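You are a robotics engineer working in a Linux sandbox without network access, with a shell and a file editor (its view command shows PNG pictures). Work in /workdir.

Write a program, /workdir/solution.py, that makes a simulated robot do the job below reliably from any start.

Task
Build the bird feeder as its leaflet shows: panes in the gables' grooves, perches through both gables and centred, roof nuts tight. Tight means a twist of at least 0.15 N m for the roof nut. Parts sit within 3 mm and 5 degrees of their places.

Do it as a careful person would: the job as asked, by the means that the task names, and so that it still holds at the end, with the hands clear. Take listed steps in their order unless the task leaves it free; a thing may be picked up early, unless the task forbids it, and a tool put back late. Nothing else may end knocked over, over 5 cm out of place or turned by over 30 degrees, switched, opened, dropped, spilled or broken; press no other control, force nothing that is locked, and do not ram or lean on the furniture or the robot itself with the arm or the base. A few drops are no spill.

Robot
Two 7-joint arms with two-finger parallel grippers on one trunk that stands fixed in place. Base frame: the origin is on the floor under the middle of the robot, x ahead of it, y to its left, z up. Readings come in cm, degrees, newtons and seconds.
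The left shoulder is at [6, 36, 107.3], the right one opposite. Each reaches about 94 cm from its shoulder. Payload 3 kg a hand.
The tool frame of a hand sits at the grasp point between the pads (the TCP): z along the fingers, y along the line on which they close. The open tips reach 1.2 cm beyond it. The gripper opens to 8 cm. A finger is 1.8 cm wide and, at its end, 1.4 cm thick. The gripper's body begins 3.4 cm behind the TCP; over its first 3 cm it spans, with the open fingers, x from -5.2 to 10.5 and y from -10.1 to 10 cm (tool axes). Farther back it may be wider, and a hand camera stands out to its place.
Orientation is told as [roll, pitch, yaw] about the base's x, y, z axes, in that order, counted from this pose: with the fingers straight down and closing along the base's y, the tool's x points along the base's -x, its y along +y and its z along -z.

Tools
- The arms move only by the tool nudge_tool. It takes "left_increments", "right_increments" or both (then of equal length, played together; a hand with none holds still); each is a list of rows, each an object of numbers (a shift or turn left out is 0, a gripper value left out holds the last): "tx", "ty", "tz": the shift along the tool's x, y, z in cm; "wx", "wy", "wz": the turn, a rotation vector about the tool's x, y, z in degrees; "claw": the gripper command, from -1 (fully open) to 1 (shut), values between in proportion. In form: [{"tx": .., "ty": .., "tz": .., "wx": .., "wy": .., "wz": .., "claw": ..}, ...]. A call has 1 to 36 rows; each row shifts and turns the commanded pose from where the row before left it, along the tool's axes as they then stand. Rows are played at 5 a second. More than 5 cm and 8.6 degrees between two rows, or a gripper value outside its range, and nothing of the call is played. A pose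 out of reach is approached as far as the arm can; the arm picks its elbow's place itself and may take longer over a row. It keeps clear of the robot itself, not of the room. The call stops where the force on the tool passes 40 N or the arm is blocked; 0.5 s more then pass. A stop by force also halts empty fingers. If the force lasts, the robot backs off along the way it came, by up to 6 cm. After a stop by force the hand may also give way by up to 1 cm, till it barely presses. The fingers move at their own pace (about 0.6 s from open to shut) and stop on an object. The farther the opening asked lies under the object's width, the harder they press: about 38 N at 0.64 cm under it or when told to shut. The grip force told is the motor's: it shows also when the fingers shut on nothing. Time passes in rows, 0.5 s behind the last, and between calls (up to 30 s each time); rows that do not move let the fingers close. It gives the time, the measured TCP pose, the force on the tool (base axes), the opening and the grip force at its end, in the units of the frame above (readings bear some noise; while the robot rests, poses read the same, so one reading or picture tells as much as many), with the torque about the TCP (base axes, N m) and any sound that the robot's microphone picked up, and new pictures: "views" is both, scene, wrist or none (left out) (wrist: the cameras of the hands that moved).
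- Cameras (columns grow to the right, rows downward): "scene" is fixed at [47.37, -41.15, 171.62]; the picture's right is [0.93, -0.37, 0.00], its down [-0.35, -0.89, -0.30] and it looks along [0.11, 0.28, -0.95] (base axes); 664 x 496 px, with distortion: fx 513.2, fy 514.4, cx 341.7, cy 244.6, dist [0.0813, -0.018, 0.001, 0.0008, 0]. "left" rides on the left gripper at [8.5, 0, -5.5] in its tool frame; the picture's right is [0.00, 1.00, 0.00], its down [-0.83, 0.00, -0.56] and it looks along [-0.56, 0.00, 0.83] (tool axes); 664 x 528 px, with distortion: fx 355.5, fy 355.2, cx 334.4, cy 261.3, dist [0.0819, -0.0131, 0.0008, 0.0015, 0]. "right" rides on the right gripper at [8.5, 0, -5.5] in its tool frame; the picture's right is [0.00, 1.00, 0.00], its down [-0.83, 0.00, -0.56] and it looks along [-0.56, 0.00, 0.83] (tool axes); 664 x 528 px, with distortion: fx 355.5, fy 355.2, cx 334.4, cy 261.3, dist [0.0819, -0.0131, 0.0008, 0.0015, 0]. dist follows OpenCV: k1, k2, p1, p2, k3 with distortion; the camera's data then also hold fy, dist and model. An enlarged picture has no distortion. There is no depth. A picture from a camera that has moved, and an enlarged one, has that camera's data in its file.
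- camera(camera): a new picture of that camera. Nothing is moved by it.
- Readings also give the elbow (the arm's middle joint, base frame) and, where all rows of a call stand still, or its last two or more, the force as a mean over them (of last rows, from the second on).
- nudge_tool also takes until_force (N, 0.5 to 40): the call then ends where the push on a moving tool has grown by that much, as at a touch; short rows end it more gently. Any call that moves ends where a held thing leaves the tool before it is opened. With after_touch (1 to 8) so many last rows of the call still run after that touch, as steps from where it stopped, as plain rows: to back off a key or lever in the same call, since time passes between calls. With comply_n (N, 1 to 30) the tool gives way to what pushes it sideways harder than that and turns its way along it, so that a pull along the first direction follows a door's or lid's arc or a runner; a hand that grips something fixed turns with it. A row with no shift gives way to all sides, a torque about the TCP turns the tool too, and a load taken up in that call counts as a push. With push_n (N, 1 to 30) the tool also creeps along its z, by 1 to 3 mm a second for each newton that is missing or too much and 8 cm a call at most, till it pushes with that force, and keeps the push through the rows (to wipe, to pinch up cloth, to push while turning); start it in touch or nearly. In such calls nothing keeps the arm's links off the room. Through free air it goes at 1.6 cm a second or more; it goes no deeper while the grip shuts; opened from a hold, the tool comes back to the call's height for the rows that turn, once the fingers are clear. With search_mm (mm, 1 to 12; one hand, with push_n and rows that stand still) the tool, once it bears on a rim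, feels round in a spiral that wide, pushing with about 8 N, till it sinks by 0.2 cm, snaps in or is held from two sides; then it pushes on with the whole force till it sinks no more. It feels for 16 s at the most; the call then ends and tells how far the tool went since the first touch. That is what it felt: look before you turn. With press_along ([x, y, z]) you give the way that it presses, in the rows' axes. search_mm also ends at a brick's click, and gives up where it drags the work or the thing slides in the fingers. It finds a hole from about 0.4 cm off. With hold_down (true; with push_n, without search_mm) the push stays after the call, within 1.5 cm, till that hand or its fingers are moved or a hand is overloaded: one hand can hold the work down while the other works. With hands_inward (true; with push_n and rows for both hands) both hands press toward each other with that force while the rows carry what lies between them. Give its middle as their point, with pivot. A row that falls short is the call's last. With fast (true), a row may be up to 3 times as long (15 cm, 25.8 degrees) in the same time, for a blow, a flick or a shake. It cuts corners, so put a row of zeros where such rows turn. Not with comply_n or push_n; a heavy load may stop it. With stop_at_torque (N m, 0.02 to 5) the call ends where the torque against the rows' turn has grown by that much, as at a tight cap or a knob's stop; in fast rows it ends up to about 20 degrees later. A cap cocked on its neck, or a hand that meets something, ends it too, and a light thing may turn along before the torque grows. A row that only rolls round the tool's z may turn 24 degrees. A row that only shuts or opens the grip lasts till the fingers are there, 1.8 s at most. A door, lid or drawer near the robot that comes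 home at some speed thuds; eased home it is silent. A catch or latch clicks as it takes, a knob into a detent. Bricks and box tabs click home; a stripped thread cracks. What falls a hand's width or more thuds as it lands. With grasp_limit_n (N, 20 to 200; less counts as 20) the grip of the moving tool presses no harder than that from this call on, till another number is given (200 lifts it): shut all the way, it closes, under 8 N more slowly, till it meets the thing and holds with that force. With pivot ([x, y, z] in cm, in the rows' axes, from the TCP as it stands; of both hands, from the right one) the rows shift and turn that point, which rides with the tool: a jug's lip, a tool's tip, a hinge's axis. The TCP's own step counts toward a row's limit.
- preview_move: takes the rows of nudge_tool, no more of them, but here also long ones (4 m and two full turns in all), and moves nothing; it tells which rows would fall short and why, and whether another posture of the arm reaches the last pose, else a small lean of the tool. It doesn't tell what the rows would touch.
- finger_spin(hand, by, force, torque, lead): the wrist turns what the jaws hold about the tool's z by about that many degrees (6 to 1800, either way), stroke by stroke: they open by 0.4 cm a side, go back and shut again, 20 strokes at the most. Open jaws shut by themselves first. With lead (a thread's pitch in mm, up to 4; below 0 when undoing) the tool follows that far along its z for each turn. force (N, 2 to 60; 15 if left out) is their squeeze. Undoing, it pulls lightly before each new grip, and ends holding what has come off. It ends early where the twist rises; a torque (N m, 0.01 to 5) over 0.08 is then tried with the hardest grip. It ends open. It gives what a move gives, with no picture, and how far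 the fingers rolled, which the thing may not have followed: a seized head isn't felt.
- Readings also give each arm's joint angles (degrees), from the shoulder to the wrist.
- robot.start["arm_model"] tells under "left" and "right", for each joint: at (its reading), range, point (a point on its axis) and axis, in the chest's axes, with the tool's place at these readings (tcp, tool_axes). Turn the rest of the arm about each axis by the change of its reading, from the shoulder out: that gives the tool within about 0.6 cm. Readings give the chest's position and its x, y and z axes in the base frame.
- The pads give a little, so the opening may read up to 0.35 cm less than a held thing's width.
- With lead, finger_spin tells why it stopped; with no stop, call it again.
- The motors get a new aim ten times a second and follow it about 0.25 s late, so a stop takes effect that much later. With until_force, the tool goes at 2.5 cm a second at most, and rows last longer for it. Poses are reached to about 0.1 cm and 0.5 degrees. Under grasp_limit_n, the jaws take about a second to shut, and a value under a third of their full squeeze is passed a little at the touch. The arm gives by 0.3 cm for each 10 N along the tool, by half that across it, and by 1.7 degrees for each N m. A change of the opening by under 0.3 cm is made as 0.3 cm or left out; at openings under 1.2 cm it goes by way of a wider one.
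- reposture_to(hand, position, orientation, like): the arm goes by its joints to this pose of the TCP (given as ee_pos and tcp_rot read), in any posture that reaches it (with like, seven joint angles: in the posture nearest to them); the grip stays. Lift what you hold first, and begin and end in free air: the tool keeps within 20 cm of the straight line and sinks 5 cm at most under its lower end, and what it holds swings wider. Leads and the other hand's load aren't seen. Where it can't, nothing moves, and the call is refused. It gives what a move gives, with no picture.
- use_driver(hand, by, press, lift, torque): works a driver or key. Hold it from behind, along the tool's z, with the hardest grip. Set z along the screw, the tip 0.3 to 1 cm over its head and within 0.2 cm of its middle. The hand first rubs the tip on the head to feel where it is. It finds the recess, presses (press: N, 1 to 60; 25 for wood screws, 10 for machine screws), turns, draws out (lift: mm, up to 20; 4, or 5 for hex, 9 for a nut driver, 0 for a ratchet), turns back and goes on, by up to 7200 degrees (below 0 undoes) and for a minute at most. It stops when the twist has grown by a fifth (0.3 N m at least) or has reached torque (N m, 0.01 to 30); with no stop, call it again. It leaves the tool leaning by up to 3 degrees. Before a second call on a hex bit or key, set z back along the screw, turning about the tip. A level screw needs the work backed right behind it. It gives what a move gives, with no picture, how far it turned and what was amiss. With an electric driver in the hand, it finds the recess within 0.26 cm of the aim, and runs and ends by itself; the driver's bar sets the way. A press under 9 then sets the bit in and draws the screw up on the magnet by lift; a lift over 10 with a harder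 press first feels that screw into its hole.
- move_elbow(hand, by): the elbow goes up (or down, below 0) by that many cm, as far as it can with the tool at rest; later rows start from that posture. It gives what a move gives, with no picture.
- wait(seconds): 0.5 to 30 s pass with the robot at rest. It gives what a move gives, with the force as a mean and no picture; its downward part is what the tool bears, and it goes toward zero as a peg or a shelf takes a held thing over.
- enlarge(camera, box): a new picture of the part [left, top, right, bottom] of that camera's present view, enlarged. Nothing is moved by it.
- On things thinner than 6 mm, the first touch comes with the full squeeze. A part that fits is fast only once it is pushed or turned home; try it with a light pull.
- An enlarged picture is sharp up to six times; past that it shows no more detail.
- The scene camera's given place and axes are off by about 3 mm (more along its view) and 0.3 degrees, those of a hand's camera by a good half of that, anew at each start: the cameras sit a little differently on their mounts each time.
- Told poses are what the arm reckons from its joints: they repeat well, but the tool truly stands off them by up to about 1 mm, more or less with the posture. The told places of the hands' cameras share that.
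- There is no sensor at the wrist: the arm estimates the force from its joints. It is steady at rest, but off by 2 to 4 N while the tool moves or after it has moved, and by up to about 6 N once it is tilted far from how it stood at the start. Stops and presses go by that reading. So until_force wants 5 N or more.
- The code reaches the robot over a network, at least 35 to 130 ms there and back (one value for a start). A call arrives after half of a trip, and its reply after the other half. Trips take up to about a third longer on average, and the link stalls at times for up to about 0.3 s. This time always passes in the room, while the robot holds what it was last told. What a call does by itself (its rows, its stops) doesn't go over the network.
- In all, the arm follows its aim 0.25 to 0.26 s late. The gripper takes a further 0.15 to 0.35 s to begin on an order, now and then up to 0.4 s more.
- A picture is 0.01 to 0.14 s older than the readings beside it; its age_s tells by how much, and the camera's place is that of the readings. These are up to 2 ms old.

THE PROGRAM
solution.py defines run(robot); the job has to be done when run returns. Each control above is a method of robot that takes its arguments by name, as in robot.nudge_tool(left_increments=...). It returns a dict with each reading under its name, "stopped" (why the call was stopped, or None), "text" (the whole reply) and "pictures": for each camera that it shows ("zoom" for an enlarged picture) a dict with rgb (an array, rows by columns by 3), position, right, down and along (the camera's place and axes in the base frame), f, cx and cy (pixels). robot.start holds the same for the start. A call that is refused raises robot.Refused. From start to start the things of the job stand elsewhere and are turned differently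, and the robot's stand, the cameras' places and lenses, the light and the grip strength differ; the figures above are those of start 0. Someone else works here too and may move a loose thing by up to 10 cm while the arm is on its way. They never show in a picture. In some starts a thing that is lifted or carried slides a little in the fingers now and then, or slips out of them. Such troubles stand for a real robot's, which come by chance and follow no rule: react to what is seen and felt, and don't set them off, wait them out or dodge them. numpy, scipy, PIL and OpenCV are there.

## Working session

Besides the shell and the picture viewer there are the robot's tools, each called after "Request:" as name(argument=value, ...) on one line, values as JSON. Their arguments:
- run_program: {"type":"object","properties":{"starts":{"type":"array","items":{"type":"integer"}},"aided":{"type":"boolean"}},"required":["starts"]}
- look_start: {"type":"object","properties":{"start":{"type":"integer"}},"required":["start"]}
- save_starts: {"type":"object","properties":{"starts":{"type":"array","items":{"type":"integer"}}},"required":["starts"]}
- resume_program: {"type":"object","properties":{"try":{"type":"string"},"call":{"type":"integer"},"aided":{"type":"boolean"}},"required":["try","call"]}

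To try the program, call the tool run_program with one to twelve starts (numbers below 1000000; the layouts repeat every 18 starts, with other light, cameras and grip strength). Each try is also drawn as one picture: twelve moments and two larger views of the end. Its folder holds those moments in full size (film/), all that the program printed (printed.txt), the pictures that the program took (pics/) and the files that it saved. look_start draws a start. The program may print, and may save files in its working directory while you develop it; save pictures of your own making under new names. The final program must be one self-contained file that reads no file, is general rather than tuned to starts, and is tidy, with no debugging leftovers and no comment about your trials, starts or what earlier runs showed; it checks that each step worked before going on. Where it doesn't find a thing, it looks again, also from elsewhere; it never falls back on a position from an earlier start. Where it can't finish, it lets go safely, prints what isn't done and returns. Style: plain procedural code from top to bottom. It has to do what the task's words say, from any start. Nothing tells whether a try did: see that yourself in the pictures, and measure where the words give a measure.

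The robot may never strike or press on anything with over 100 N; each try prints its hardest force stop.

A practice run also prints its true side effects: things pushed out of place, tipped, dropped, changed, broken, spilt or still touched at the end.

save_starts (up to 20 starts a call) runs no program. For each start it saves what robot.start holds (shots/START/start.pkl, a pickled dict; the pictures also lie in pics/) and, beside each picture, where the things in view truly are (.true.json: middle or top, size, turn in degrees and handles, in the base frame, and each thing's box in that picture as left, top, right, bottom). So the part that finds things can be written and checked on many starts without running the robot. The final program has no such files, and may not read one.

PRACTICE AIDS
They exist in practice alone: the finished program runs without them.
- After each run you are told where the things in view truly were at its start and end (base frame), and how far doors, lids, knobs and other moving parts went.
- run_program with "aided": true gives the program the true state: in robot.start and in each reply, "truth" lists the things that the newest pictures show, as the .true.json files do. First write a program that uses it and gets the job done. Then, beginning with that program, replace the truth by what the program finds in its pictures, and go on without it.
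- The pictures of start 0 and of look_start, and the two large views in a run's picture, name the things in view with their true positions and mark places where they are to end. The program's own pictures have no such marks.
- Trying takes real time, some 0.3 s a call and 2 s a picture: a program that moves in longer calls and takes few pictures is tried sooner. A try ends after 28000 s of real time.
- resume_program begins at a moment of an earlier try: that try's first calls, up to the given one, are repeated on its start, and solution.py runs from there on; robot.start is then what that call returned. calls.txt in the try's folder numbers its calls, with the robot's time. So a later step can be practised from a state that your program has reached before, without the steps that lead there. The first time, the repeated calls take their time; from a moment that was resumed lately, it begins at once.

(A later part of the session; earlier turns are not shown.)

```bash
cd /workdir; cat p/tail.py; cat mk.py; cat xd.py xr.py; cat ed.py; cat off.py
```

```text
# ======== development only ========
import sys as _sys, pickle as _pk, time as _time, traceback as _tb
np.set_printoptions(precision=2, suppress=True, linewidth=220)
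_N = {'fit': 0, 'call': 0}
_BRIEF = []
import builtins as _bi
def print(*a, **k):
    line = ' '.join(map(str, a))
    if 'stopped on its way' not in line and any(w in line for w in ('!', 'FIND', 'EXC', 'trying', 'giving', 'tight', 'cpu', 'not done', 'Not done')) and len(line) < 600: _bi.print(line[:200])
    with open('log.txt', 'a') as f: f.write(line + '\n')
def _t(): return f"[{STATE['reading']['t']:.0f}s c{_N['call']}]"
def _p(T): return f"{T[:3,3]} {rotation_of(T)}"
def _wrap(name, after=None, before=None):
    f = globals()[name]
    def g(*a, **k):
        c = before(*a, **k) if before else None
        r = f(*a, **k)
        if after: after(r, c, *a, **k)
        return r
    globals()[name] = g
def _overlay(pic, names, poses, sways):
    im = np.zeros((528, 664, 3), np.uint8); h, w = pic['rgb'].shape[:2]; im[:h, :w] = pic['rgb'][:528, :664, ::-1]
    v = dict(pic, pose=pic['pose'] @ sways[pic['station']])
    for n in names:
        m = match_edges(v, n, poses, .08)
        if m:
            for u, ok in zip(project(v, m['edges'], inv(v['pose']) @ poses[n])[0], m['hit']):
                cv2.circle(im, (int(round(u[0])), int(round(u[1]))), 1, (0, 255, 0) if ok else (0, 0, 255), -1)
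    return im
def _fit_after(r, c, pictures, bodies, start=None, reaches=None):
    poses, found, sways = r; st = WORLD if start is None else start
    if start is not None and 'hue' in pictures[0] and _N.get('quiet', 1): return
    _N['fit'] += 1
    print(_t(), f"  fit{_N['fit']}", ' | '.join(f"{b[0][0]} q{found[b[0][0]]:.2f} d{_p(inv(b[1]) @ poses[b[0][0]] @ inv(st[b[0][0]]) @ b[1])}" for b in bodies),
          'sway', *[f"{np.linalg.norm(s[:3,3]):.2f}/{np.linalg.norm(rotation_of(s)):.2f}" for s in sways.values()])
    cv2.imwrite(f"fit{_N['fit']:03d}.jpg", np.hstack([_overlay(p, [n for b in bodies for n in b[0]], poses, sways) for p in pictures]))
    _pk.dump(([{k: v for k, v in p.items() if k not in ('smooth', 'hue', 'light')} for p in pictures], bodies, dict(st)), open(f"fit{_N['fit']:03d}.pkl", 'wb'))
def _call_after(r, c, control, **k):
    _N['call'] += 1
    _N['grip'] = max(_N.get('grip', 0), reading('left', 'grasp_force'), reading('right', 'grasp_force'))
    if 'truth' in r: _N['truth'] = r['truth']
    heard = [l for l in r['text'].split('\n') if 'heard' in l or 'short' in l or 'slip' in l]
    if k.get('stop_at_torque') and not heard:
        h = 'left' if 'left_increments' in k else 'right'
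        _N['spin'] = _N.get('spin', '') + (('T' if r['stopped'] else '.') if k['stop_at_torque'] < 0.3 else ('S' if r['stopped'] else '-'))
    elif r.get('stopped') and k.get('until_force') == 9:
        h = 'left' if 'left_increments' in k else 'right'; g = [m[-1] for m in MISSED.values() if m]
        print(_t(), '  ! touch', reading(h, 'ee_pos'), 'F', reading(h, 'force'), 'M', reading(h, 'wrist_torque'), [(inv(x) @ tool(h))[:3, 3] for x in g])
    elif (r.get('stopped') and not k.get('until_force')) or heard and r.get('stopped'): print(_t(), '  !', str(r.get('stopped'))[:62], [h[-90:] for h in heard] or '', *[(reading(h, 'ee_pos'), reading(h, 'finger_gap'), HELD.get(h, '-')[0]) for h in HANDS if f'{h}_increments' in k])
def _mark(label):
    def b(*a, **k):
        print(_t(), label, *[x for x in a if isinstance(x, str)])
    return b
def _dump(tag):
    _pk.dump(dict(STATE={k: v for k, v in STATE.items() if k not in ('robot', 'reading', 'errand')}, MOUNT=MOUNT, TINT=TINT, GAPS=GAPS, LOST=LOST, BEFORE={k: {a: b for a, b in v.items() if a not in ('smooth', 'changed')} for k, v in BEFORE.items() if tag.startswith('slip')}, WORLD=WORLD, SEATED=SEATED, HELD=HELD, STORED=STORED, call=_N['call'], step=_N.get('step', tag)), open(f"state_{tag.replace(' ','')}.pkl", 'wb'))
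_wrap('raise_elbow', lambda r, c, h: abs(c[2]) > 30 and print(_t(), '  elbow', h, np.round(c), np.round(reading(h, 'joint angles'))), lambda h: reading(h, 'joint angles'))
_wrap('choose_site', None, lambda: _dump('site'))
def _checkpoint(step, *a):
    a = a or (step.__name__,)
    print(_t(), '==', *a); _N['step'] = a[0]
    _N.setdefault('done', []).append(a[0])
    if _N['done'].count(a[0]) == 1: _dump(a[0])
_wrap('fit', _fit_after); _wrap('call', _call_after)
def _find_after(r, c, g, pics):
    n = next(iter(g))
    if 1:
        print(_t(), 'FIND' if c is not None or not r or _N['call'] > 12 else 'first', n, None if c is None else c[:2, 3], '->', (WORLD[n][:2, 3], round(yaw_of(WORLD[n]))) if r else None)
        if c is not None or not r or _N['call'] > 12 or n == 'bar': _pk.dump(([{k: v for k, v in p.items() if k not in ('smooth', 'hue', 'light')} for p in pics], g, dict(WORLD), c, {k: v for k, v in STATE.items() if k not in ('robot', 'reading', 'errand')}), open(f"find{_N['call']}_{n.replace(' ', '')}.pkl", 'wb'))
_wrap('find', _find_after, lambda g, p: WORLD.get(next(iter(g))))
def _still_after(r, c, g, *a):
    if 'top' in STATE: _N.setdefault('shares', {}).setdefault(kind_of(next(iter(g))), []).append(round(float(r[0]), 2))
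_wrap('try_pose', _still_after)
_wrap('likely_poses', lambda r, c, g, p: print(_t(), '  cand', next(iter(g)), [(round(float(k), 2), q[:2, 3]) for k, q in r]))
_travel = travel
def travel(hand, goal, *a, **k):
    try: _travel(hand, goal, *a, **k)
    finally:
        d = apart(tool(hand), goal)
        if (d[0] > .6 or d[1] > 2.5) and (hand not in HELD or holding(hand)): print(_t(), '  ! off goal', hand, goal[:3, 3], *map(np.round, lean_and_yaw(goal)), 'by', np.array(d), 'joints', np.round(reading(hand, 'joint angles')), 'pred', np.round(posture(hand, goal))); print(STATE['reading']['text'][:500].replace('\n', ' ').ljust(600))
_wrap('choose_site', lambda r, c: print(_t(), 'site', _p(r)))
_wrap('calibrate', lambda r, c, h: print(_t(), 'mount', h, _p(MOUNT[h])))
_wrap('shut_on', lambda r, c, h, *a: r or print(_t(), '  ! shut', reading(h, 'finger_gap'), GAPS[h]))
_wrap('take', lambda r, c, n, ch: print(_t(), '  took', n, 'gap', reading(ch['hand'], 'finger_gap'), reading(ch['hand'], 'grasp_force')),
      lambda n, ch: print(_t(), 'take', n, ch['hand'], f"cost {ch['cost']:.1f}", 'grip', ch['grip'][:3, 3], 'lean/yaw', *[np.round(x) for x in lean_and_yaw(WORLD[n] @ ch['take'])], 'stretch/q7', np.round(posture(ch['hand'], WORLD[n] @ ch['take']), 1)[[0, 2]]))
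_wrap('put_down', lambda r, c, h, p: print(_t(), '  put', _p(p)))
_wrap('slide_home', lambda r, c, h, s: print(_t(), f'  slid: left {r:.2f}', 'F', reading(h, 'force'), 'off', (inv(WORLD['floor'] @ s) @ WORLD[HELD[h][0]])[:3, 3], 'q', np.round(reading(h, 'joint angles')), f"pred {posture(h, tool(h))[2]:.0f}"))
_wrap('off_seat', lambda r, c, n: print(_t(), '  seat', n, _p(r)))
_wrap('do', None, _checkpoint)
_wrap('dragged', lambda r, c, *a: _N.update(spin=_N.get('spin', '') + ('D%d' % (c - yaw_of(WORLD['floor'])) if r else '')), lambda *a: yaw_of(WORLD['floor']))
_wrap('tighten', lambda r, c, n: print(_t(), '  tight', _N.pop('spin').lstrip('-'), _N.get('grip')))
_run = run
def run(robot):
    t0 = _time.process_time()
    try:
        _run(robot) if not _RESUME else _resume(robot)
    except Exception:
        print('EXC', [f'{f.name}:{f.lineno}' for f in _tb.extract_tb(_sys.exc_info()[2]) if f.name != 'g'], repr(_sys.exc_info()[1]))
    print('shares', _N.get('shares'))
    print('cpu', round(_time.process_time() - t0), 'end', _t())
def _resume(robot):
    d = _pk.loads(_RESUME)
    STATE.update(d['STATE'], robot=robot, reading=dict(d['start'], **robot.start)); _N['call'] = d['call']
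    robot.start.setdefault('pictures', {}).update(d['start']['pictures'])
    for k in ('MOUNT', 'WORLD', 'SEATED', 'HELD', 'STORED', 'TINT', 'GAPS', 'LOST', 'BEFORE', 'MISSED'): globals()[k].update(d.get(k, {}))
    try: print('Not done', assemble((STEPS[STEPS.index(d['step']):] + LAST_CHECKS)[:_COUNT]))
    finally: withdraw()
_RESUME = None
_COUNT = 99
_DROP = {}
_play = play
def play(hand, poses, opening=None, **options):
    name = HELD.get(hand, (None,))[0]
    if name in _DROP and _sys._getframe(1).f_code.co_name == 'travel':
        k = max(1, min(int(_DROP.pop(name) * min(len(poses) - 6, 27)), len(poses) - 4)); rows = []
        for before, after in zip([tool(hand)] + poses, poses[:k + 3]):
            step = inv(before) @ after
            rows.append(dict(zip(('tx', 'ty', 'tz', 'wx', 'wy', 'wz'), map(float, np.concatenate([step[:3, 3], rotation_of(step)])))))
        rows[k]['claw'] = max(-1, 1 - (reading(hand, 'finger_gap') + 1.2) / 4)
        call('nudge_tool', **{f'{hand}_increments': rows}); call('wait', seconds=0.5)
        print(_t(), '! DROP', name, 'row', k, 'of', len(poses), 'at', reading(hand, 'ee_pos'))
        set_opening(hand, 0); GAPS[hand] = (0, 0)
        return True
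    return _play(hand, poses, opening, **options)
def _slim(pics): return [{k: v for k, v in p.items() if k not in ('smooth', 'hue', 'light')} for p in pics]

def _recover_after(r, c):
    if set(LOST) - c: _dump(f"slip{_N['call']}")
_wrap('recover', _recover_after, lambda: set(LOST))
def _best_after(r, c, name, pictures, guesses):
    _N['fit'] += 1; pose, share = r[0]; tag = f"best{_N['fit']:03d}"
    print(_t(), ' ', tag, name, f'share {share:.2f}', middle_of(name, pose)[:3, 3], 'z', pose[:3, 2], 'y', pose[:3, 1], f'low {lowest(name, pose):.2f}', 'others', np.array([s for _, s in r[1:]]))
    cv2.imwrite(tag + '.jpg', np.hstack([_overlay(p, [name], {**WORLD, name: pose}, {p['station']: np.eye(4)}) for p in pictures]))
    _pk.dump((name, _slim(pictures), np.array(guesses), dict(WORLD), TINT), open(tag + '.pkl', 'wb'))
_wrap('ranked_fits', _best_after)
_wrap('next_grip', lambda r, c, h: print(_t(), '  next grip', r['hand'], 'seat' in r, r['take'][:3, 3], r['take'][:3, 2], f"cost {r['cost']:.1f}"))
_wrap('meeting', lambda r, c, h, t: print(_t(), '  meeting', r[:3, 3], [(np.round(lean_and_yaw(p)[0]), round(lean_and_yaw(p)[1]), np.round(posture(x, p))) for x, p in ((h, r @ inv(HELD[h][1])), (OTHER[h], r @ t))]))
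_wrap('look_at_held', lambda r, c, h: print(_t(), '  held off', np.array(r), 'gap', reading(h, 'finger_gap')))
_wrap('drag', lambda r, c, n: print(_t(), '! dragged', r, n, WORLD[n][:3, 3] - c[:3, 3]), lambda n: WORLD[n])
_wrap('other_ways', lambda r, c, n: print(_t(), '  other ways', n, len(r), f'{_time.process_time() - c:.1f}s'), lambda n: _time.process_time())

_wrap('pushes_feeder', lambda r, c, *a: r and print(_t(), '! pushes feeder'))
import sys,glob,pickle
core=''.join(open(f).read() for f in sorted(glob.glob('/workdir/p/[0-9]*.py')))
open('/workdir/core.py','w').write(core)
out=core
if 'final' not in sys.argv:
    out+=open('/workdir/p/tail.py').read()
    for a in sys.argv[1:]:
        if a.endswith('.pkl'):
            d=pickle.load(open(a,'rb'));st=pickle.load(open('/workdir/shots/0/start.pkl','rb'))
            for p in st['pictures'].values(): p['rgb']=p['rgb'][...,:0]
            d['start']={k:st[k] for k in ('pictures','chest position')};out+=f'_RESUME = {pickle.dumps(d)!r}\n';print('resume at call',d['call'],d['step'])
        elif a.endswith('.py'): out+=open(a).read()
open('/workdir/solution.py','w').write(out)
compile(out,'s','exec');print(len(core.split('\n')),'lines')
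_run2 = run
def run(robot):
    r = np.random.default_rng(int(robot.start['pictures']['left']['rgb'].sum()))
    for n in ['floor'] + STEPS:
        f = r.uniform(0.1, 0.8)
        if r.random() < {'perch': 0.7, 'bar': 0.6, 'roof': 0.5, 'pane': 0.4, 'gable': 0.3}.get(kind_of(n), 0.2): _DROP[n] = f
    _run2(robot)
TRIES = 8
_COUNT = 2
TRIES = 5
G,V,M,J,T=('p/10_geometry.py','p/20_vision.py','p/30_motion.py','p/40_job.py','p/tail.py')
def sub(path, old, new, count=1):
    s=open(path).read(); assert s.count(old)>=1, old; open(path,'w').write(s.replace(old,new,count))
def between(path, a, b, new):
    s=open(path).read(); i=s.index(a); j=s.index(b,i) if b else len(s); open(path,'w').write(s[:i]+new+s[j:])
# offline helper: load a state checkpoint into core
import pickle, numpy as np, importlib, core
from core import *
np.set_printoptions(precision=2, suppress=True, linewidth=200)
def load(path):
    d=pickle.load(open(path,'rb')); st=pickle.load(open('/workdir/shots/0/start.pkl','rb'))
    STATE.clear();STATE.update(d['STATE'],reading=st)
    for k in ('MOUNT','WORLD','SEATED','HELD','STORED','TINT','GAPS','LOST','BEFORE'):
        getattr(core,k).clear(); getattr(core,k).update(d.get(k,{}))
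    return d
def load_fit(path):
    pics,bodies,start=pickle.load(open(path,'rb'))
    for p in pics: p['smooth']=cv2.GaussianBlur(p['rgb'].astype(np.float32),(0,0),0.9)
    return pics,bodies,start
def load_drop(path):
    d=load(path)
    for k in ('before','after'):
        for p in d[k]: p['smooth']=cv2.GaussianBlur(p['rgb'].astype(np.float32),(0,0),0.9)
        d[k]=[with_colours(dict(p,hand=p['station'][0])) for p in d[k]]
    return d
```

```bash
cd /workdir; grep -n "" runs/042_start97/log.txt | grep -v "cand\|first" | awk 'length<260' | sed -n '/== nut 2/,$p' | head -150
```

```text
312:[2094s c827] == nut 2
313:[2108s c831] take nut 2 left cost 3.5 grip [0.  0.  1.9] lean/yaw [ 0. -0.  0.] 72.0 stretch/q7 [54.2 90.8]
314:[2118s c834]   fit142 nut 2 q0.90 d[0.02 0.1  0.02] [ 0.   -0.   -0.02] sway 0.01/0.00
315:[2129s c840]   took nut 2 gap 2.09 22.5
316:[2139s c844]   fit143 nut 2 q0.87 d[-0.06 -0.01  0.01] [-0.04 -0.55 -0.  ] | floor q0.80 d[ 0.1   0.08 -0.02] [ 0.03  0.13 -0.09] sway 0.01/0.02 0.07/0.10
317:[2139s c844]   fit144 nut 2 q0.84 d[-0.06 -0.01  0.01] [-0.27 -0.55 -0.01] | floor q0.80 d[ 0.1   0.08 -0.02] [ 0.03  0.13 -0.09] sway 0.01/0.02 0.07/0.10
318:[2151s c848]   slid: left -0.37 F [0.1, 1.3, -0.8] off [ 0.03  0.07 -0.37] q [ 59.  37. -16.  88.  12.  56.  99.] pred 105
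319:[2293s c945]   fit145 floor q0.00 d[ 0.   -0.11 -0.01] [ 0.09  0.05 -1.38] sway 0.00/0.02
320:[2302s c952]   fit146 floor q0.63 d[-0.04 -0.03  0.02] [-0.08  0.06  0.04] sway 0.02/0.02
321:[2304s c954]   fit147 floor q0.58 d[-0.02 -0.07  0.02] [-0.    0.07  0.02] sway 0.01/0.01
322:[2306s c956]   fit148 floor q0.51 d[-0.02 -0.08  0.01] [-0.01  0.03  0.01] sway 0.01/0.01
323:[2308s c958]   fit149 floor q0.51 d[-0.03 -0.06  0.02] [-0.01  0.03 -0.03] sway 0.01/0.01
324:[2310s c960]   fit150 floor q0.55 d[-0.   -0.02  0.01] [-0.04  0.05 -0.18] sway 0.01/0.01
325:[2312s c962]   fit151 floor q0.61 d[-0.   -0.02  0.01] [ 0.02  0.01 -0.17] sway 0.00/0.00
326:[2314s c964]   fit152 floor q0.00 d[-0.03 -0.    0.01] [-0.05 -0.08 -0.22] sway 0.01/0.01
327:[2321s c970]   fit153 floor q0.00 d[ 0.07 -0.02  0.03] [-0.06  0.   -0.42] sway 0.02/0.01
328:[2323s c972]   fit154 floor q0.69 d[ 0.08 -0.05  0.02] [ 0.01  0.07 -0.56] sway 0.01/0.01
329:[2330s c978]   fit155 floor q0.84 d[ 0.07 -0.07  0.01] [-0.07  0.04 -0.39] sway 0.00/0.01
330:[2331s c980]   fit156 floor q0.43 d[ 0.09 -0.11  0.01] [-0.03  0.04 -0.44] sway 0.01/0.01
331:[2334s c982]   fit157 floor q0.41 d[ 0.09 -0.12  0.01] [-0.04  0.03 -0.46] sway 0.01/0.01
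332:[2336s c984]   fit158 floor q0.61 d[ 0.07 -0.1   0.01] [-0.03  0.03 -0.48] sway 0.01/0.01
333:[2338s c986]   fit159 floor q0.55 d[-0.   -0.12  0.01] [-0.04  0.05 -0.13] sway 0.01/0.01
334:[2339s c988]   fit160 floor q0.65 d[ 0.   -0.12  0.01] [-0.01  0.05 -0.1 ] sway 0.01/0.01
335:[2341s c990]   fit161 floor q0.00 d[-0.04 -0.11  0.  ] [-0.04 -0.04 -0.16] sway 0.01/0.01
336:[2348s c996]   fit162 floor q0.00 d[-0.04 -0.03  0.02] [-0.03  0.04 -0.29] sway 0.02/0.01
337:[2350s c998]   fit163 floor q0.75 d[-0.01 -0.06  0.02] [ 0.    0.07 -0.36] sway 0.01/0.01
338:[2356s c1004]   fit164 floor q0.43 d[-0.03  0.02  0.01] [-0.07  0.02 -0.45] sway 0.01/0.01
339:[2358s c1006]   fit165 floor q0.45 d[-0.01 -0.05  0.01] [-0.02  0.03 -0.51] sway 0.01/0.01
340:[2360s c1008]   fit166 floor q0.55 d[-0.02 -0.04  0.02] [-0.01  0.03 -0.52] sway 0.01/0.01
341:[2362s c1010]   fit167 floor q0.59 d[-0.03 -0.04  0.02] [ 0.01  0.03 -0.5 ] sway 0.01/0.00
342:[2364s c1012]   fit168 floor q0.45 d[-0.02 -0.02  0.02] [-0.05  0.06 -0.45] sway 0.01/0.01
343:[2366s c1014]   fit169 floor q0.56 d[-0.02 -0.03  0.02] [-0.01  0.04 -0.45] sway 0.01/0.01
344:[2368s c1016]   fit170 floor q0.00 d[-0.   -0.01  0.01] [-0.04 -0.07 -0.67] sway 0.01/0.01
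345:[2374s c1022]   fit171 floor q0.37 d[-0.02 -0.03  0.02] [-0.08  0.02 -0.5 ] sway 0.02/0.01
346:[2376s c1024]   fit172 floor q0.57 d[ 0.   -0.1   0.02] [-0.03  0.05 -0.58] sway 0.01/0.01
347:[2378s c1026]   fit173 floor q0.51 d[ 0.   -0.1   0.02] [-0.03  0.03 -0.59] sway 0.01/0.01
348:[2380s c1028]   fit174 floor q0.55 d[-0.01 -0.1   0.03] [-0.03  0.03 -0.58] sway 0.02/0.01
349:[2382s c1030]   fit175 floor q0.53 d[ 0.01 -0.08  0.02] [-0.03  0.08 -0.51] sway 0.01/0.01
350:[2384s c1032]   fit176 floor q0.61 d[ 0.   -0.08  0.01] [-0.02  0.05 -0.52] sway 0.01/0.01
351:[2386s c1034]   fit177 floor q0.00 d[-0.02 -0.08  0.01] [-0.06 -0.08 -0.59] sway 0.01/0.02
352:[2393s c1040]   fit178 floor q0.00 d[ 0.01 -0.07  0.02] [-0.17 -0.07 -0.58] sway 0.01/0.03
353:[2395s c1042]   fit179 floor q0.76 d[ 0.04 -0.11  0.02] [-0.01  0.07 -0.67] sway 0.01/0.01
354:[2401s c1048]   fit180 floor q0.53 d[-0.01 -0.05  0.01] [-0.09  0.01 -0.59] sway 0.01/0.01
355:[2404s c1050]   fit181 floor q0.44 d[ 0.01 -0.1   0.  ] [-0.02  0.05 -0.63] sway 0.00/0.01
356:[2405s c1052]   fit182 floor q0.48 d[ 0.   -0.12  0.  ] [-0.03  0.03 -0.67] sway 0.01/0.01
357:[2407s c1054]   fit183 floor q0.70 d[ 0.   -0.11  0.01] [-0.01  0.04 -0.63] sway 0.01/0.01
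358:[2409s c1056]   fit184 floor q0.52 d[-0.   -0.1   0.01] [-0.05  0.07 -0.61] sway 0.00/0.02
359:[2411s c1058]   fit185 floor q0.61 d[-0.08 -0.21  0.01] [-0.09  0.03 -8.78] sway 0.01/0.02
360:[2415s c1060]   tight .------T-.------T-.------.------T-.-----D8 23.8
361:[2423s c1064]   fit186 floor q0.84 d[ 0.03 -0.01 -0.01] [-0.06 -0.09 -0.64] sway 0.04/0.09 0.06/0.15
362:[2423s c1064]   fit187 nut 2 q0.83 d[0.02 0.01 0.01] [ 0.22 -0.47 -0.  ] | floor q0.84 d[ 0.02  0.   -0.  ] [-0.   -0.   -0.02] sway 0.06/0.10 0.06/0.11
363:[2423s c1064]   seat nut 2 [0.   0.02 0.01] [ 0.22 -0.47  0.02]
364:[2423s c1064] == nut 1
365:[2446s c1071]   fit188 floor q0.00 d[-0.02  0.13 -0.02] [0.11 0.1  0.15] sway 0.01/0.02
366:[2455s c1078]   fit189 floor q0.00 d[-0.01  0.02  0.01] [ 0.07 -0.   -0.16] sway 0.01/0.01
367:[2457s c1080]   fit190 floor q0.00 d[-0.02  0.02  0.  ] [ 0.07  0.03 -0.17] sway 0.01/0.01
368:[2463s c1086]   fit191 floor q0.00 d[-0.01 -0.    0.01] [ 0.08  0.02 -0.21] sway 0.01/0.01
369:[2465s c1088]   fit192 floor q0.00 d[0.01 0.03 0.01] [ 0.1 -0.  -0.9] sway 0.01/0.02
370:[2467s c1090]   fit193 floor q0.00 d[0.   0.04 0.02] [ 0.05  0.   -0.84] sway 0.02/0.01
371:[2469s c1092]   fit194 floor q0.00 d[-0.01  0.03  0.01] [ 0.06 -0.02 -0.89] sway 0.01/0.01
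372:[2471s c1094]   fit195 floor q0.00 d[0.   0.03 0.02] [ 0.02  0.04 -0.89] sway 0.02/0.01
373:[2472s c1096]   fit196 floor q0.00 d[0.   0.04 0.02] [ 0.04  0.05 -0.88] sway 0.02/0.01
374:[2474s c1098]   fit197 floor q0.00 d[-0.01  0.05  0.03] [ 0.01  0.08 -0.89] sway 0.03/0.01
375:[2482s c1104]   fit198 floor q0.00 d[0.01 0.01 0.  ] [ 0.08  0.03 -1.02] sway 0.00/0.01
376:[2484s c1106]   fit199 floor q0.00 d[-0.03  0.01  0.01] [ 0.09  0.01 -1.24] sway 0.01/0.01
377:[2485s c1108]   fit200 floor q0.00 d[-0.03  0.04  0.02] [ 0.04  0.01 -1.21] sway 0.02/0.01
378:[2487s c1110]   fit201 floor q0.00 d[-0.04  0.05  0.01] [ 0.07 -0.01 -1.16] sway 0.01/0.01
379:[2489s c1112]   fit202 floor q0.00 d[-0.03  0.14  0.02] [  0.08  -0.05 -10.84] sway 0.03/0.02
380:[2493s c1114]   tight T-.------.----D10 23.8
381:[2501s c1118]   fit203 floor q0.89 d[ 0.04 -0.   -0.  ] [-0.08 -0.11 -0.56] sway 0.04/0.13 0.09/0.11
382:[2501s c1118]   fit204 nut 1 q0.82 d[-0.01 -0.   -0.01] [ 0.11 -0.25 -0.  ] | floor q0.88 d[-0.01  0.04 -0.  ] [-0.01 -0.01  0.  ] sway 0.05/0.15 0.06/0.09
383:[2501s c1118]   seat nut 1 [-0.04 -0.04 -0.01] [ 0.12 -0.25 -0.  ]
384:[2501s c1118] == perch 1
385:[2514s c1120]   elbow left [ 77.  33. -70.  83.  32.  97.   8.] [25. 16.  0. 85.  5. 89. 25.]
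386:[2530s c1127]   fit205 floor q0.89 d[0.03 0.02 0.  ] [-0.   -0.01 -0.45] sway 0.02/0.10 0.04/0.08
387:[2530s c1127]   fit206 perch 1 q0.86 d[-0.13 -0.02  0.03] [0.   0.02 0.39] | floor q0.89 d[-0.06 -0.04 -0.  ] [ 0.    0.   -0.03] sway 0.11/0.10 0.08/0.03
388:[2530s c1127]   fit207 perch 1 q0.89 d[-0.21 -0.02  0.02] [0.   0.03 0.39] | floor q0.89 d[ 0.02 -0.04 -0.  ] [ 0.   -0.   -0.04] sway 0.09/0.11 0.05/0.04
389:[2530s c1127]   fit208 perch 1 q0.86 d[-0.22 -0.02  0.02] [0.   0.03 0.38] | floor q0.89 d[ 0.02 -0.04 -0.  ] [ 0.   -0.   -0.04] sway 0.10/0.12 0.05/0.04
390:[2530s c1127]   seat perch 1 [-0.18 -0.05  0.04] [0.   0.03 0.42]
391:the perch is 2 mm and 0 degrees off its place; trying again
392:[2582s c1144]   fit209 floor q0.90 d[ 0. -0.  0.] [ 0.03 -0.01 -0.43] sway 0.06/0.08 0.06/0.07
393:[2582s c1144]   fit210 perch 1 q0.93 d[-0.05 -0.    0.02] [0.   0.01 0.16] | floor q0.90 d[-0.01 -0.01 -0.  ] [ 0.   -0.   -0.04] sway 0.05/0.09 0.05/0.06
394:[2582s c1144]   seat perch 1 [-0.05 -0.01  0.02] [0.   0.02 0.19]
395:[2582s c1144] == perch 2
396:[2608s c1152]   fit211 floor q0.88 d[0.03 0.03 0.01] [ 0.02 -0.01 -0.37] sway 0.06/0.08 0.06/0.06
397:[2608s c1152]   fit212 perch 2 q0.45 d[ 0.02  0.02 -0.01] [ 0.   -0.04 -0.06] | floor q0.89 d[0.03 0.04 0.  ] [ 0. -0.  0.] sway 0.05/0.07 0.09/0.06
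398:[2608s c1152]   fit213 perch 2 q0.60 d[ 0.99  0.02 -0.01] [ 0.   -0.05 -0.07] | floor q0.88 d[0.04 0.04 0.  ] [ 0.   -0.    0.01] sway 0.05/0.07 0.09/0.07
399:[2608s c1152]   fit214 perch 2 q0.43 d[-1.04  0.02  0.01] [ 0.   -0.09  0.05] | floor q0.89 d[ 0.01  0.06 -0.  ] [ 0.   -0.   -0.01] sway 0.03/0.08 0.11/0.05
400:[2608s c1152]   seat perch 2 [ 1.03  0.07 -0.  ] [ 0.   -0.05 -0.08]
401:the perch is 10 mm and 0 degrees off its place; trying again
402:[2649s c1163]   elbow left [-8. 20. 41. 85. -7. 90. 33.] [25. 16.  1. 85.  5. 90. 25.]
403:[2656s c1166]   elbow right [-107.  -20.   97.  100.   17.   89.  -14.] [ -6.   4.   6. 101.  -0.  87.   0.]
404:[2668s c1171]   fit215 floor q0.88 d[0.03 0.04 0.01] [ 0.01 -0.   -0.41] sway 0.07/0.06 0.06/0.09
405:[2668s c1171]   fit216 perch 2 q0.19 d[ 0.02 -0.03  0.1 ] [ 0.   -0.58 -0.23] | floor q0.88 d[ 0.03 -0.   -0.01] [ 0.   -0.    0.01] sway 0.04/0.06 0.05/0.07
406:[2668s c1171]   fit217 perch 2 q0.30 d[ 0.99  0.02 -0.03] [0.   0.18 0.14] | floor q0.88 d[0.04 0.02 0.  ] [0. 0. 0.] sway 0.05/0.07 0.05/0.09
407:[2668s c1171]   fit218 perch 2 q0.24 d[0.31 0.02 0.  ] [0.   0.02 0.15] | floor q0.88 d[0.01 0.04 0.  ] [ 0.  0. -0.] sway 0.08/0.06 0.01/0.09
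408:the perch is not seen in its seat; trying again
410:[2687s c1175]   best219 perch 2 share 0.91 [ 51.59 -19.67  77.5 ] z [-0.32 -0.94 -0.09] y [ 0.1  -0.12  0.99] low 1.88 others [0.91 0.85 0.77 0.72 0.63 0.   0.49 0.   0.  ]
411:[2715s c1183]   best220 perch 2 share 0.92 [ 51.51 -19.65  77.62] z [-0.31 -0.95 -0.09] y [ 0.09 -0.12  0.99] low 2.08 others [0.92 0.93 0.93]
412:[2715s c1183]   best221 perch 2 share 0.92 [ 51.49 -19.64  77.65] z [-0.31 -0.95 -0.09] y [ 0.09 -0.12  0.99] low 2.11 others [0.93 0.92 0.93]
413:[2715s c1183] FIND perch 2 [ 56.81 -21.37] -> (array([ 51.5 , -19.65]), -18)
414:[2715s c1183]   other ways perch 2 13 19.1s
415:[2715s c1183] take perch 2 right cost 3.4 grip [-6.  0.  0.] lean/yaw [ -7. -22.  -0.] 162.0 stretch/q7 [ 40.6 -28.9]
416:[2750s c1185]   fit222 perch 2 q0.97 d[-0.05  0.01  0.  ] [ 0.    0.   -0.23] sway 0.00/0.00
417:[2759s c1190]   took perch 2 gap 0.83 22.9
418:[2759s c1190]   next grip left False [8.3 0.  0. ] [-1.  0. -0.] cost 0.0
419:[2759s c1190]   meeting [68.   3.  96.2] [(array([60., -0.,  0.]), -90, array([58., 18., 54.])), (array([-60.,  -0.,  -0.]), 90, array([ 56., -10.,  57.]))]
420:[2772s c1192]   ! stopped in row 24 (right hand): the held thing left the tool;   ([68.1, -2.34, 96.04], 0.0, 'perch 2')
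421:the right hand was stopped on its way; trying again
423:[2787s c1199] FIND floor [ 58.8  -15.27] -> None
425:[2787s c1199]   best223 perch 2 share 0.56 [71.85 -4.61 76.98] z [-0.44  0.35 -0.82] y [-0.59  0.57  0.56] low 2.16 others [0.52 0.53 0.22 0.22 0.22 0.08 0.09 0.05 0.07]
426:[2828s c1207]   best224 perch 2 share 0.21 [72.37 -4.67 77.21] z [-0.46  0.34 -0.82] y [-0.59  0.58  0.56] low 2.22 others [0.27 0.21 0.2 ]
427:[2828s c1207]   best225 perch 2 share 0.21 [72.41 -4.65 77.22] z [-0.45  0.34 -0.82] y [ 0.59 -0.58 -0.56] low 2.28 others [0.19 0.2  0.21]
428:[2859s c1215]   best226 perch 2 share 0.23 [71.85 -5.57 81.85] z [-0.4   0.19 -0.9 ] y [-0.7   0.57  0.43] low 6.58 others [0.31 0.24 0.26]
429:[2859s c1215]   best227 perch 2 share 0.22 [72.15 -5.12 81.89] z [ 0.38 -0.21  0.9 ] y [ 0.73 -0.53 -0.43] low 7.00 others [0.22 0.23 0.21]
430:[2859s c1215] FIND perch 2 [ 51.45 -19.64] -> None
432:[2872s c1217] FIND floor [ 58.8  -15.27] -> None
434:[2872s c1217]   best228 perch 2 share 0.75 [77.16  6.03 77.96] z [0.84 0.01 0.55] y [ 0.53 -0.31 -0.79] low 1.18 others [0.85 0.85 0.62 0.64 0.77 0.61 0.   0.   0.   0.   0.   0.   0.  ]
435:[2902s c1225]   best229 perch 2 share 0.39 [72.01  1.23 79.89] z [-0.94 -0.18 -0.3 ] y [-0.35  0.49  0.8 ] low 0.71 others [0.33 0.   0.31]
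436:[2902s c1225]   best230 perch 2 share 0.39 [72.04  1.2  79.87] z [-0.94 -0.17 -0.3 ] y [ 0.35 -0.47 -0.81] low 0.89 others [0.4  0.38 0.38]
437:[2932s c1233]   best231 perch 2 share 0.00 [79.86  6.34 74.72] z [0.   0.01 1.  ] y [ 1.   -0.01 -0.  ] low 0.17 others [0.3  0.29 0.31]
438:[2932s c1233]   best232 perch 2 share 0.00 [80.21  6.33 74.84] z [-0.   -0.06 -1.  ] y [-1.    0.08 -0.  ] low -0.10 others [0. 0. 0.]
439:[2963s c1241]   best233 perch 2 share 0.36 [70.45 -0.37 86.65] z [0.54 0.23 0.81] y [ 0.84 -0.17 -0.51] low 9.70 others [0.35 0.32 0.17]
440:[2963s c1241]   best234 perch 2 share 0.36 [70.45 -0.37 86.66] z [-0.54 -0.23 -0.81] y [-0.84  0.17  0.51] low 9.70 others [0.36 0.36 0.36]
441:[2963s c1241] FIND perch 2 [ 51.45 -19.64] -> None
443:[2984s c1246] FIND floor [ 58.8  -15.27] -> None
445:[2984s c1246]   best235 perch 2 share 0.43 [81.54 -1.57 78.16] z [-0.12 -0.3   0.94] y [0.98 0.11 0.16] low 1.17 others [0.42 0.   0.   0.39 0.   0.   0.   0.   0.  ]
446:[3017s c1254]   best236 perch 2 share 0.00 [81.2  -1.52 78.07] z [-0.12 -0.32  0.94] y [0.99 0.08 0.15] low 0.89 others [0.3  0.28 0.24]
447:[3017s c1254]   best237 perch 2 share 0.00 [81.02 -1.48 78.16] z [-0.11 -0.36  0.92] y [-0.98 -0.09 -0.16] low 0.59 others [0. 0. 0.]
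448:[3047s c1262]   best238 perch 2 share 0.00 [77.87 -1.87 83.09] z [ 0.23 -0.16  0.96] y [ 0.97  0.08 -0.22] low 7.11 others [0.32 0.28 0.22]
449:[3047s c1262]   best239 perch 2 share 0.00 [78.07 -1.71 83.03] z [ 0.23 -0.12  0.97] y [ 0.97  0.04 -0.23] low 7.45 others [0. 0. 0.]
450:[3047s c1262] FIND perch 2 [ 51.45 -19.64] -> None
451:the floor is not to be found; trying again
452:[3071s c1267]   elbow right [-58.   8.  62. 101.  -6.  87.   5.] [ -0.   4.   0. 101.  -0.  87.  -0.]
454:[3071s c1268] FIND floor [ 58.8  -15.27] -> None
456:[3071s c1268]   best240 perch 2 share 0.53 [72.37 -4.48 79.03] z [-0.48  0.67 -0.56] y [-0.54  0.27  0.8 ] low 2.48 others [0.49 0.46 0.2  0.09 0.1  0.1  0.21 0.08 0.14]
457:[3107s c1276]   best241 perch 2 share 0.16 [72.38 -4.59 78.98] z [-0.56  0.58 -0.58] y [-0.57  0.24  0.79] low 2.80 others [0.27 0.28 0.27]
458:[3107s c1276]   best242 perch 2 share 0.20 [72.26 -4.4  78.92] z [ 0.6  -0.54  0.59] y [ 0.57 -0.23 -0.79] low 2.94 others [0.22 0.21 0.2 ]
459:[3107s c1276] FIND perch 2 [ 51.45 -19.64] -> None
461:[3122s c1278] FIND floor [ 58.8  -15.27] -> None
463:[3122s c1278]   best243 perch 2 share 0.86 [78.94  6.64 74.43] z [0. 0. 1.] y [ 1.   -0.04 -0.  ] low 0.01 others [0.7  0.83 0.71 0.61 0.68 0.   0.   0.   0.   0.   0.   0.   0.  ]
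464:[3152s c1286]   best244 perch 2 share 0.00 [78.79  6.61 74.38] z [-0.   -0.02  1.  ] y [ 1.   -0.07 -0.  ] low -0.18 others [0.28 0.29 0.31]
465:[3152s c1286]   best245 perch 2 share 0.00 [78.79  6.59 74.35] z [-0.   -0.02  1.  ] y [ 1.   -0.08 -0.  ] low -0.21 others [0. 0. 0.]
466:[3184s c1294]   best246 perch 2 share 0.35 [72.26  1.12 79.61] z [-0.76  0.31  0.57] y [-0.65 -0.41 -0.64] low 0.46 others [0.   0.36 0.23]
467:[3184s c1294]   best247 perch 2 share 0.35 [72.24  1.29 79.75] z [-0.76  0.35  0.55] y [0.65 0.45 0.62] low 0.11 others [0.34 0.34 0.33]
468:[3184s c1294] FIND perch 2 [ 51.45 -19.64] -> None
470:[3207s c1299] FIND floor [ 58.8  -15.27] -> None
472:[3207s c1299]   best248 perch 2 share 0.00 [86.27  1.45 74.47] z [-0.   -0.03  1.  ] y [-1.    0.03 -0.  ] low -0.24 others [0.5  0.41 0.   0.   0.   0.36 0.   0.   0.   0.  ]
473:[3243s c1307]   best249 perch 2 share 0.38 [71.37  2.69 77.29] z [ 0.74 -0.12 -0.66] y [0.66 0.25 0.7 ] low 0.51 others [0.38 0.   0.28]
474:[3243s c1307]   best250 perch 2 share 0.39 [71.37  2.68 77.25] z [-0.74  0.11  0.66] y [-0.66 -0.24 -0.71] low 0.56 others [0.37 0.38 0.37]
```

```bash
cd /workdir; grep -n "seat perch" runs/042_start9*/log.txt runs/030*/log.txt runs/04[01]*/log.txt runs/039*/log.txt
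```

```text
runs/042_start97/log.txt:210:[1325s c452]   seat perch 1 [-0.06  0.03 -0.01] [-0.01 -0.01  0.15]
runs/042_start97/log.txt:238:[1527s c527]   seat perch 2 [ 0.09 -0.04 -0.03] [-0.   -0.17 -0.16]
runs/042_start97/log.txt:390:[2530s c1127]   seat perch 1 [-0.18 -0.05  0.04] [0.   0.03 0.42]
runs/042_start97/log.txt:394:[2582s c1144]   seat perch 1 [-0.05 -0.01  0.02] [0.   0.02 0.19]
runs/042_start97/log.txt:400:[2608s c1152]   seat perch 2 [ 1.03  0.07 -0.  ] [ 0.   -0.05 -0.08]
runs/042_start98/log.txt:164:[1072s c386]   seat perch 1 [-0.03  0.02 -0.03] [-0.   -0.02  0.18]
runs/042_start98/log.txt:182:[1199s c437]   seat perch 2 [-0.02  0.02 -0.01] [-0.   -0.15 -0.07]
runs/042_start98/log.txt:277:[2042s c863]   seat perch 1 [-0.1   0.02  0.01] [-0.    0.01 -0.25]
runs/042_start98/log.txt:283:[2072s c871]   seat perch 2 [ 0.02 -0.    0.01] [0.   0.05 0.17]
runs/030_start72/log.txt:126:[846s c325]   seat perch 1 [ 0.03 -0.03  0.03] [-0.01 -0.02  0.26]
runs/030_start72/log.txt:136:[957s c366]   seat perch 2 [ 0.04 -0.   -0.04] [-0.01 -0.15  0.02]
runs/030_start72/log.txt:212:[1688s c765]   seat perch 1 [ 0.02 -0.05  0.02] [-0.    0.03 -0.03]
runs/030_start72/log.txt:216:[1711s c773]   seat perch 2 [-0.    0.01 -0.  ] [-0.    0.03 -0.11]
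runs/030_start80/log.txt:123:[868s c323]   seat perch 1 [-0.06 -0.02  0.01] [-0.01 -0.06 -0.03]
runs/030_start80/log.txt:133:[982s c364]   seat perch 2 [ 0.02 -0.02 -0.03] [-0.01 -0.12 -0.12]
runs/030_start80/log.txt:207:[1726s c766]   seat perch 1 [-0.22 -0.05 -0.  ] [-0.    0.14  0.05]
runs/030_start80/log.txt:211:[1774s c783]   seat perch 1 [-0.01 -0.03 -0.  ] [-0.    0.06 -0.04]
runs/030_start80/log.txt:215:[1799s c791]   seat perch 2 [ 0.05 -0.03  0.  ] [-0.    0.05  0.03]
runs/030_start82/log.txt:116:[791s c302]   seat perch 1 [ 0.02 -0.04 -0.02] [-0.01 -0.12  0.05]
runs/030_start82/log.txt:126:[891s c340]   seat perch 2 [ 0.03 -0.06 -0.02] [-0.   -0.08  0.09]
runs/030_start82/log.txt:207:[1639s c761]   seat perch 1 [-0.06 -0.04  0.02] [-0.    0.09  0.05]
runs/030_start82/log.txt:211:[1662s c769]   seat perch 2 [ 0.05 -0.01  0.03] [0.   0.13 0.34]
runs/030_start88/log.txt:133:[881s c330]   seat perch 1 [ 0.11 -0.01 -0.01] [-0.01  0.    0.18]
runs/030_start88/log.txt:143:[985s c367]   seat perch 2 [ 0.03 -0.05 -0.02] [-0.01 -0.05 -0.28]
runs/030_start88/log.txt:225:[1758s c799]   seat perch 1 [0.81 0.02 0.01] [-0.01 -0.    0.08]
runs/030_start88/log.txt:229:[1807s c816]   seat perch 1 [-0.72 -0.    0.01] [-0.01  0.11 -0.06]
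runs/030_start88/log.txt:234:[1856s c834]   seat perch 1 [-0.09 -0.01  0.02] [-0.01  0.14  0.25]
runs/030_start88/log.txt:238:[1880s c842]   seat perch 2 [-0.09  0.05 -0.  ] [-0.01  0.02 -0.03]
runs/040_start92/log.txt:222:[1325s c482]   seat perch 1 [ 0.03  0.03 -0.01] [ 0.01 -0.07  0.3 ]
runs/040_start92/log.txt:246:[1499s c542]   seat perch 2 [-0.02  0.04  0.01] [-0.   -0.11 -0.11]
runs/040_start92/log.txt:347:[2310s c990]   seat perch 1 [-0.05  0.02  0.  ] [ 0.01  0.04 -0.18]
runs/040_start92/log.txt:351:[2340s c998]   seat perch 2 [-0.02  0.05  0.  ] [ 0.01 -0.03  0.1 ]
runs/040_start93/log.txt:155:[913s c340]   seat perch 1 [-0.02 -0.02  0.02] [-0.01 -0.04 -0.12]
runs/040_start93/log.txt:181:[1092s c402]   seat perch 2 [ 0.02 -0.02 -0.04] [-0.01 -0.17 -0.12]
runs/040_start93/log.txt:285:[1942s c839]   seat perch 1 [-0.16  0.01  0.  ] [ 0.    0.06 -0.42]
runs/040_start93/log.txt:289:[1969s c847]   seat perch 2 [-0.07  0.06  0.01] [-0.   -0.04  0.02]
runs/041_start94/log.txt:42:[1081s c412]   seat perch 1 [-0.06 -0.03 -0.03] [-0.01 -0.02  0.22]
runs/041_start94/log.txt:73:[1219s c470]   seat perch 2 [0.1  0.07 0.01] [ 0.   -0.19 -0.  ]
runs/039_start91/log.txt:192:[1130s c433]   seat perch 1 [ 0.12  0.05 -0.03] [ 0.01 -0.06  0.07]
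runs/039_start91/log.txt:205:[1238s c470]   seat perch 2 [-0.04 -0.01 -0.01] [ 0.   -0.09  0.11]
runs/039_start91/log.txt:321:[2148s c925]   seat perch 1 [0.13 0.   0.  ] [0.   0.1  0.04]
runs/039_start91/log.txt:325:[2176s c933]   seat perch 2 [-0.02  0.03  0.03] [0.01 0.1  0.48]
```

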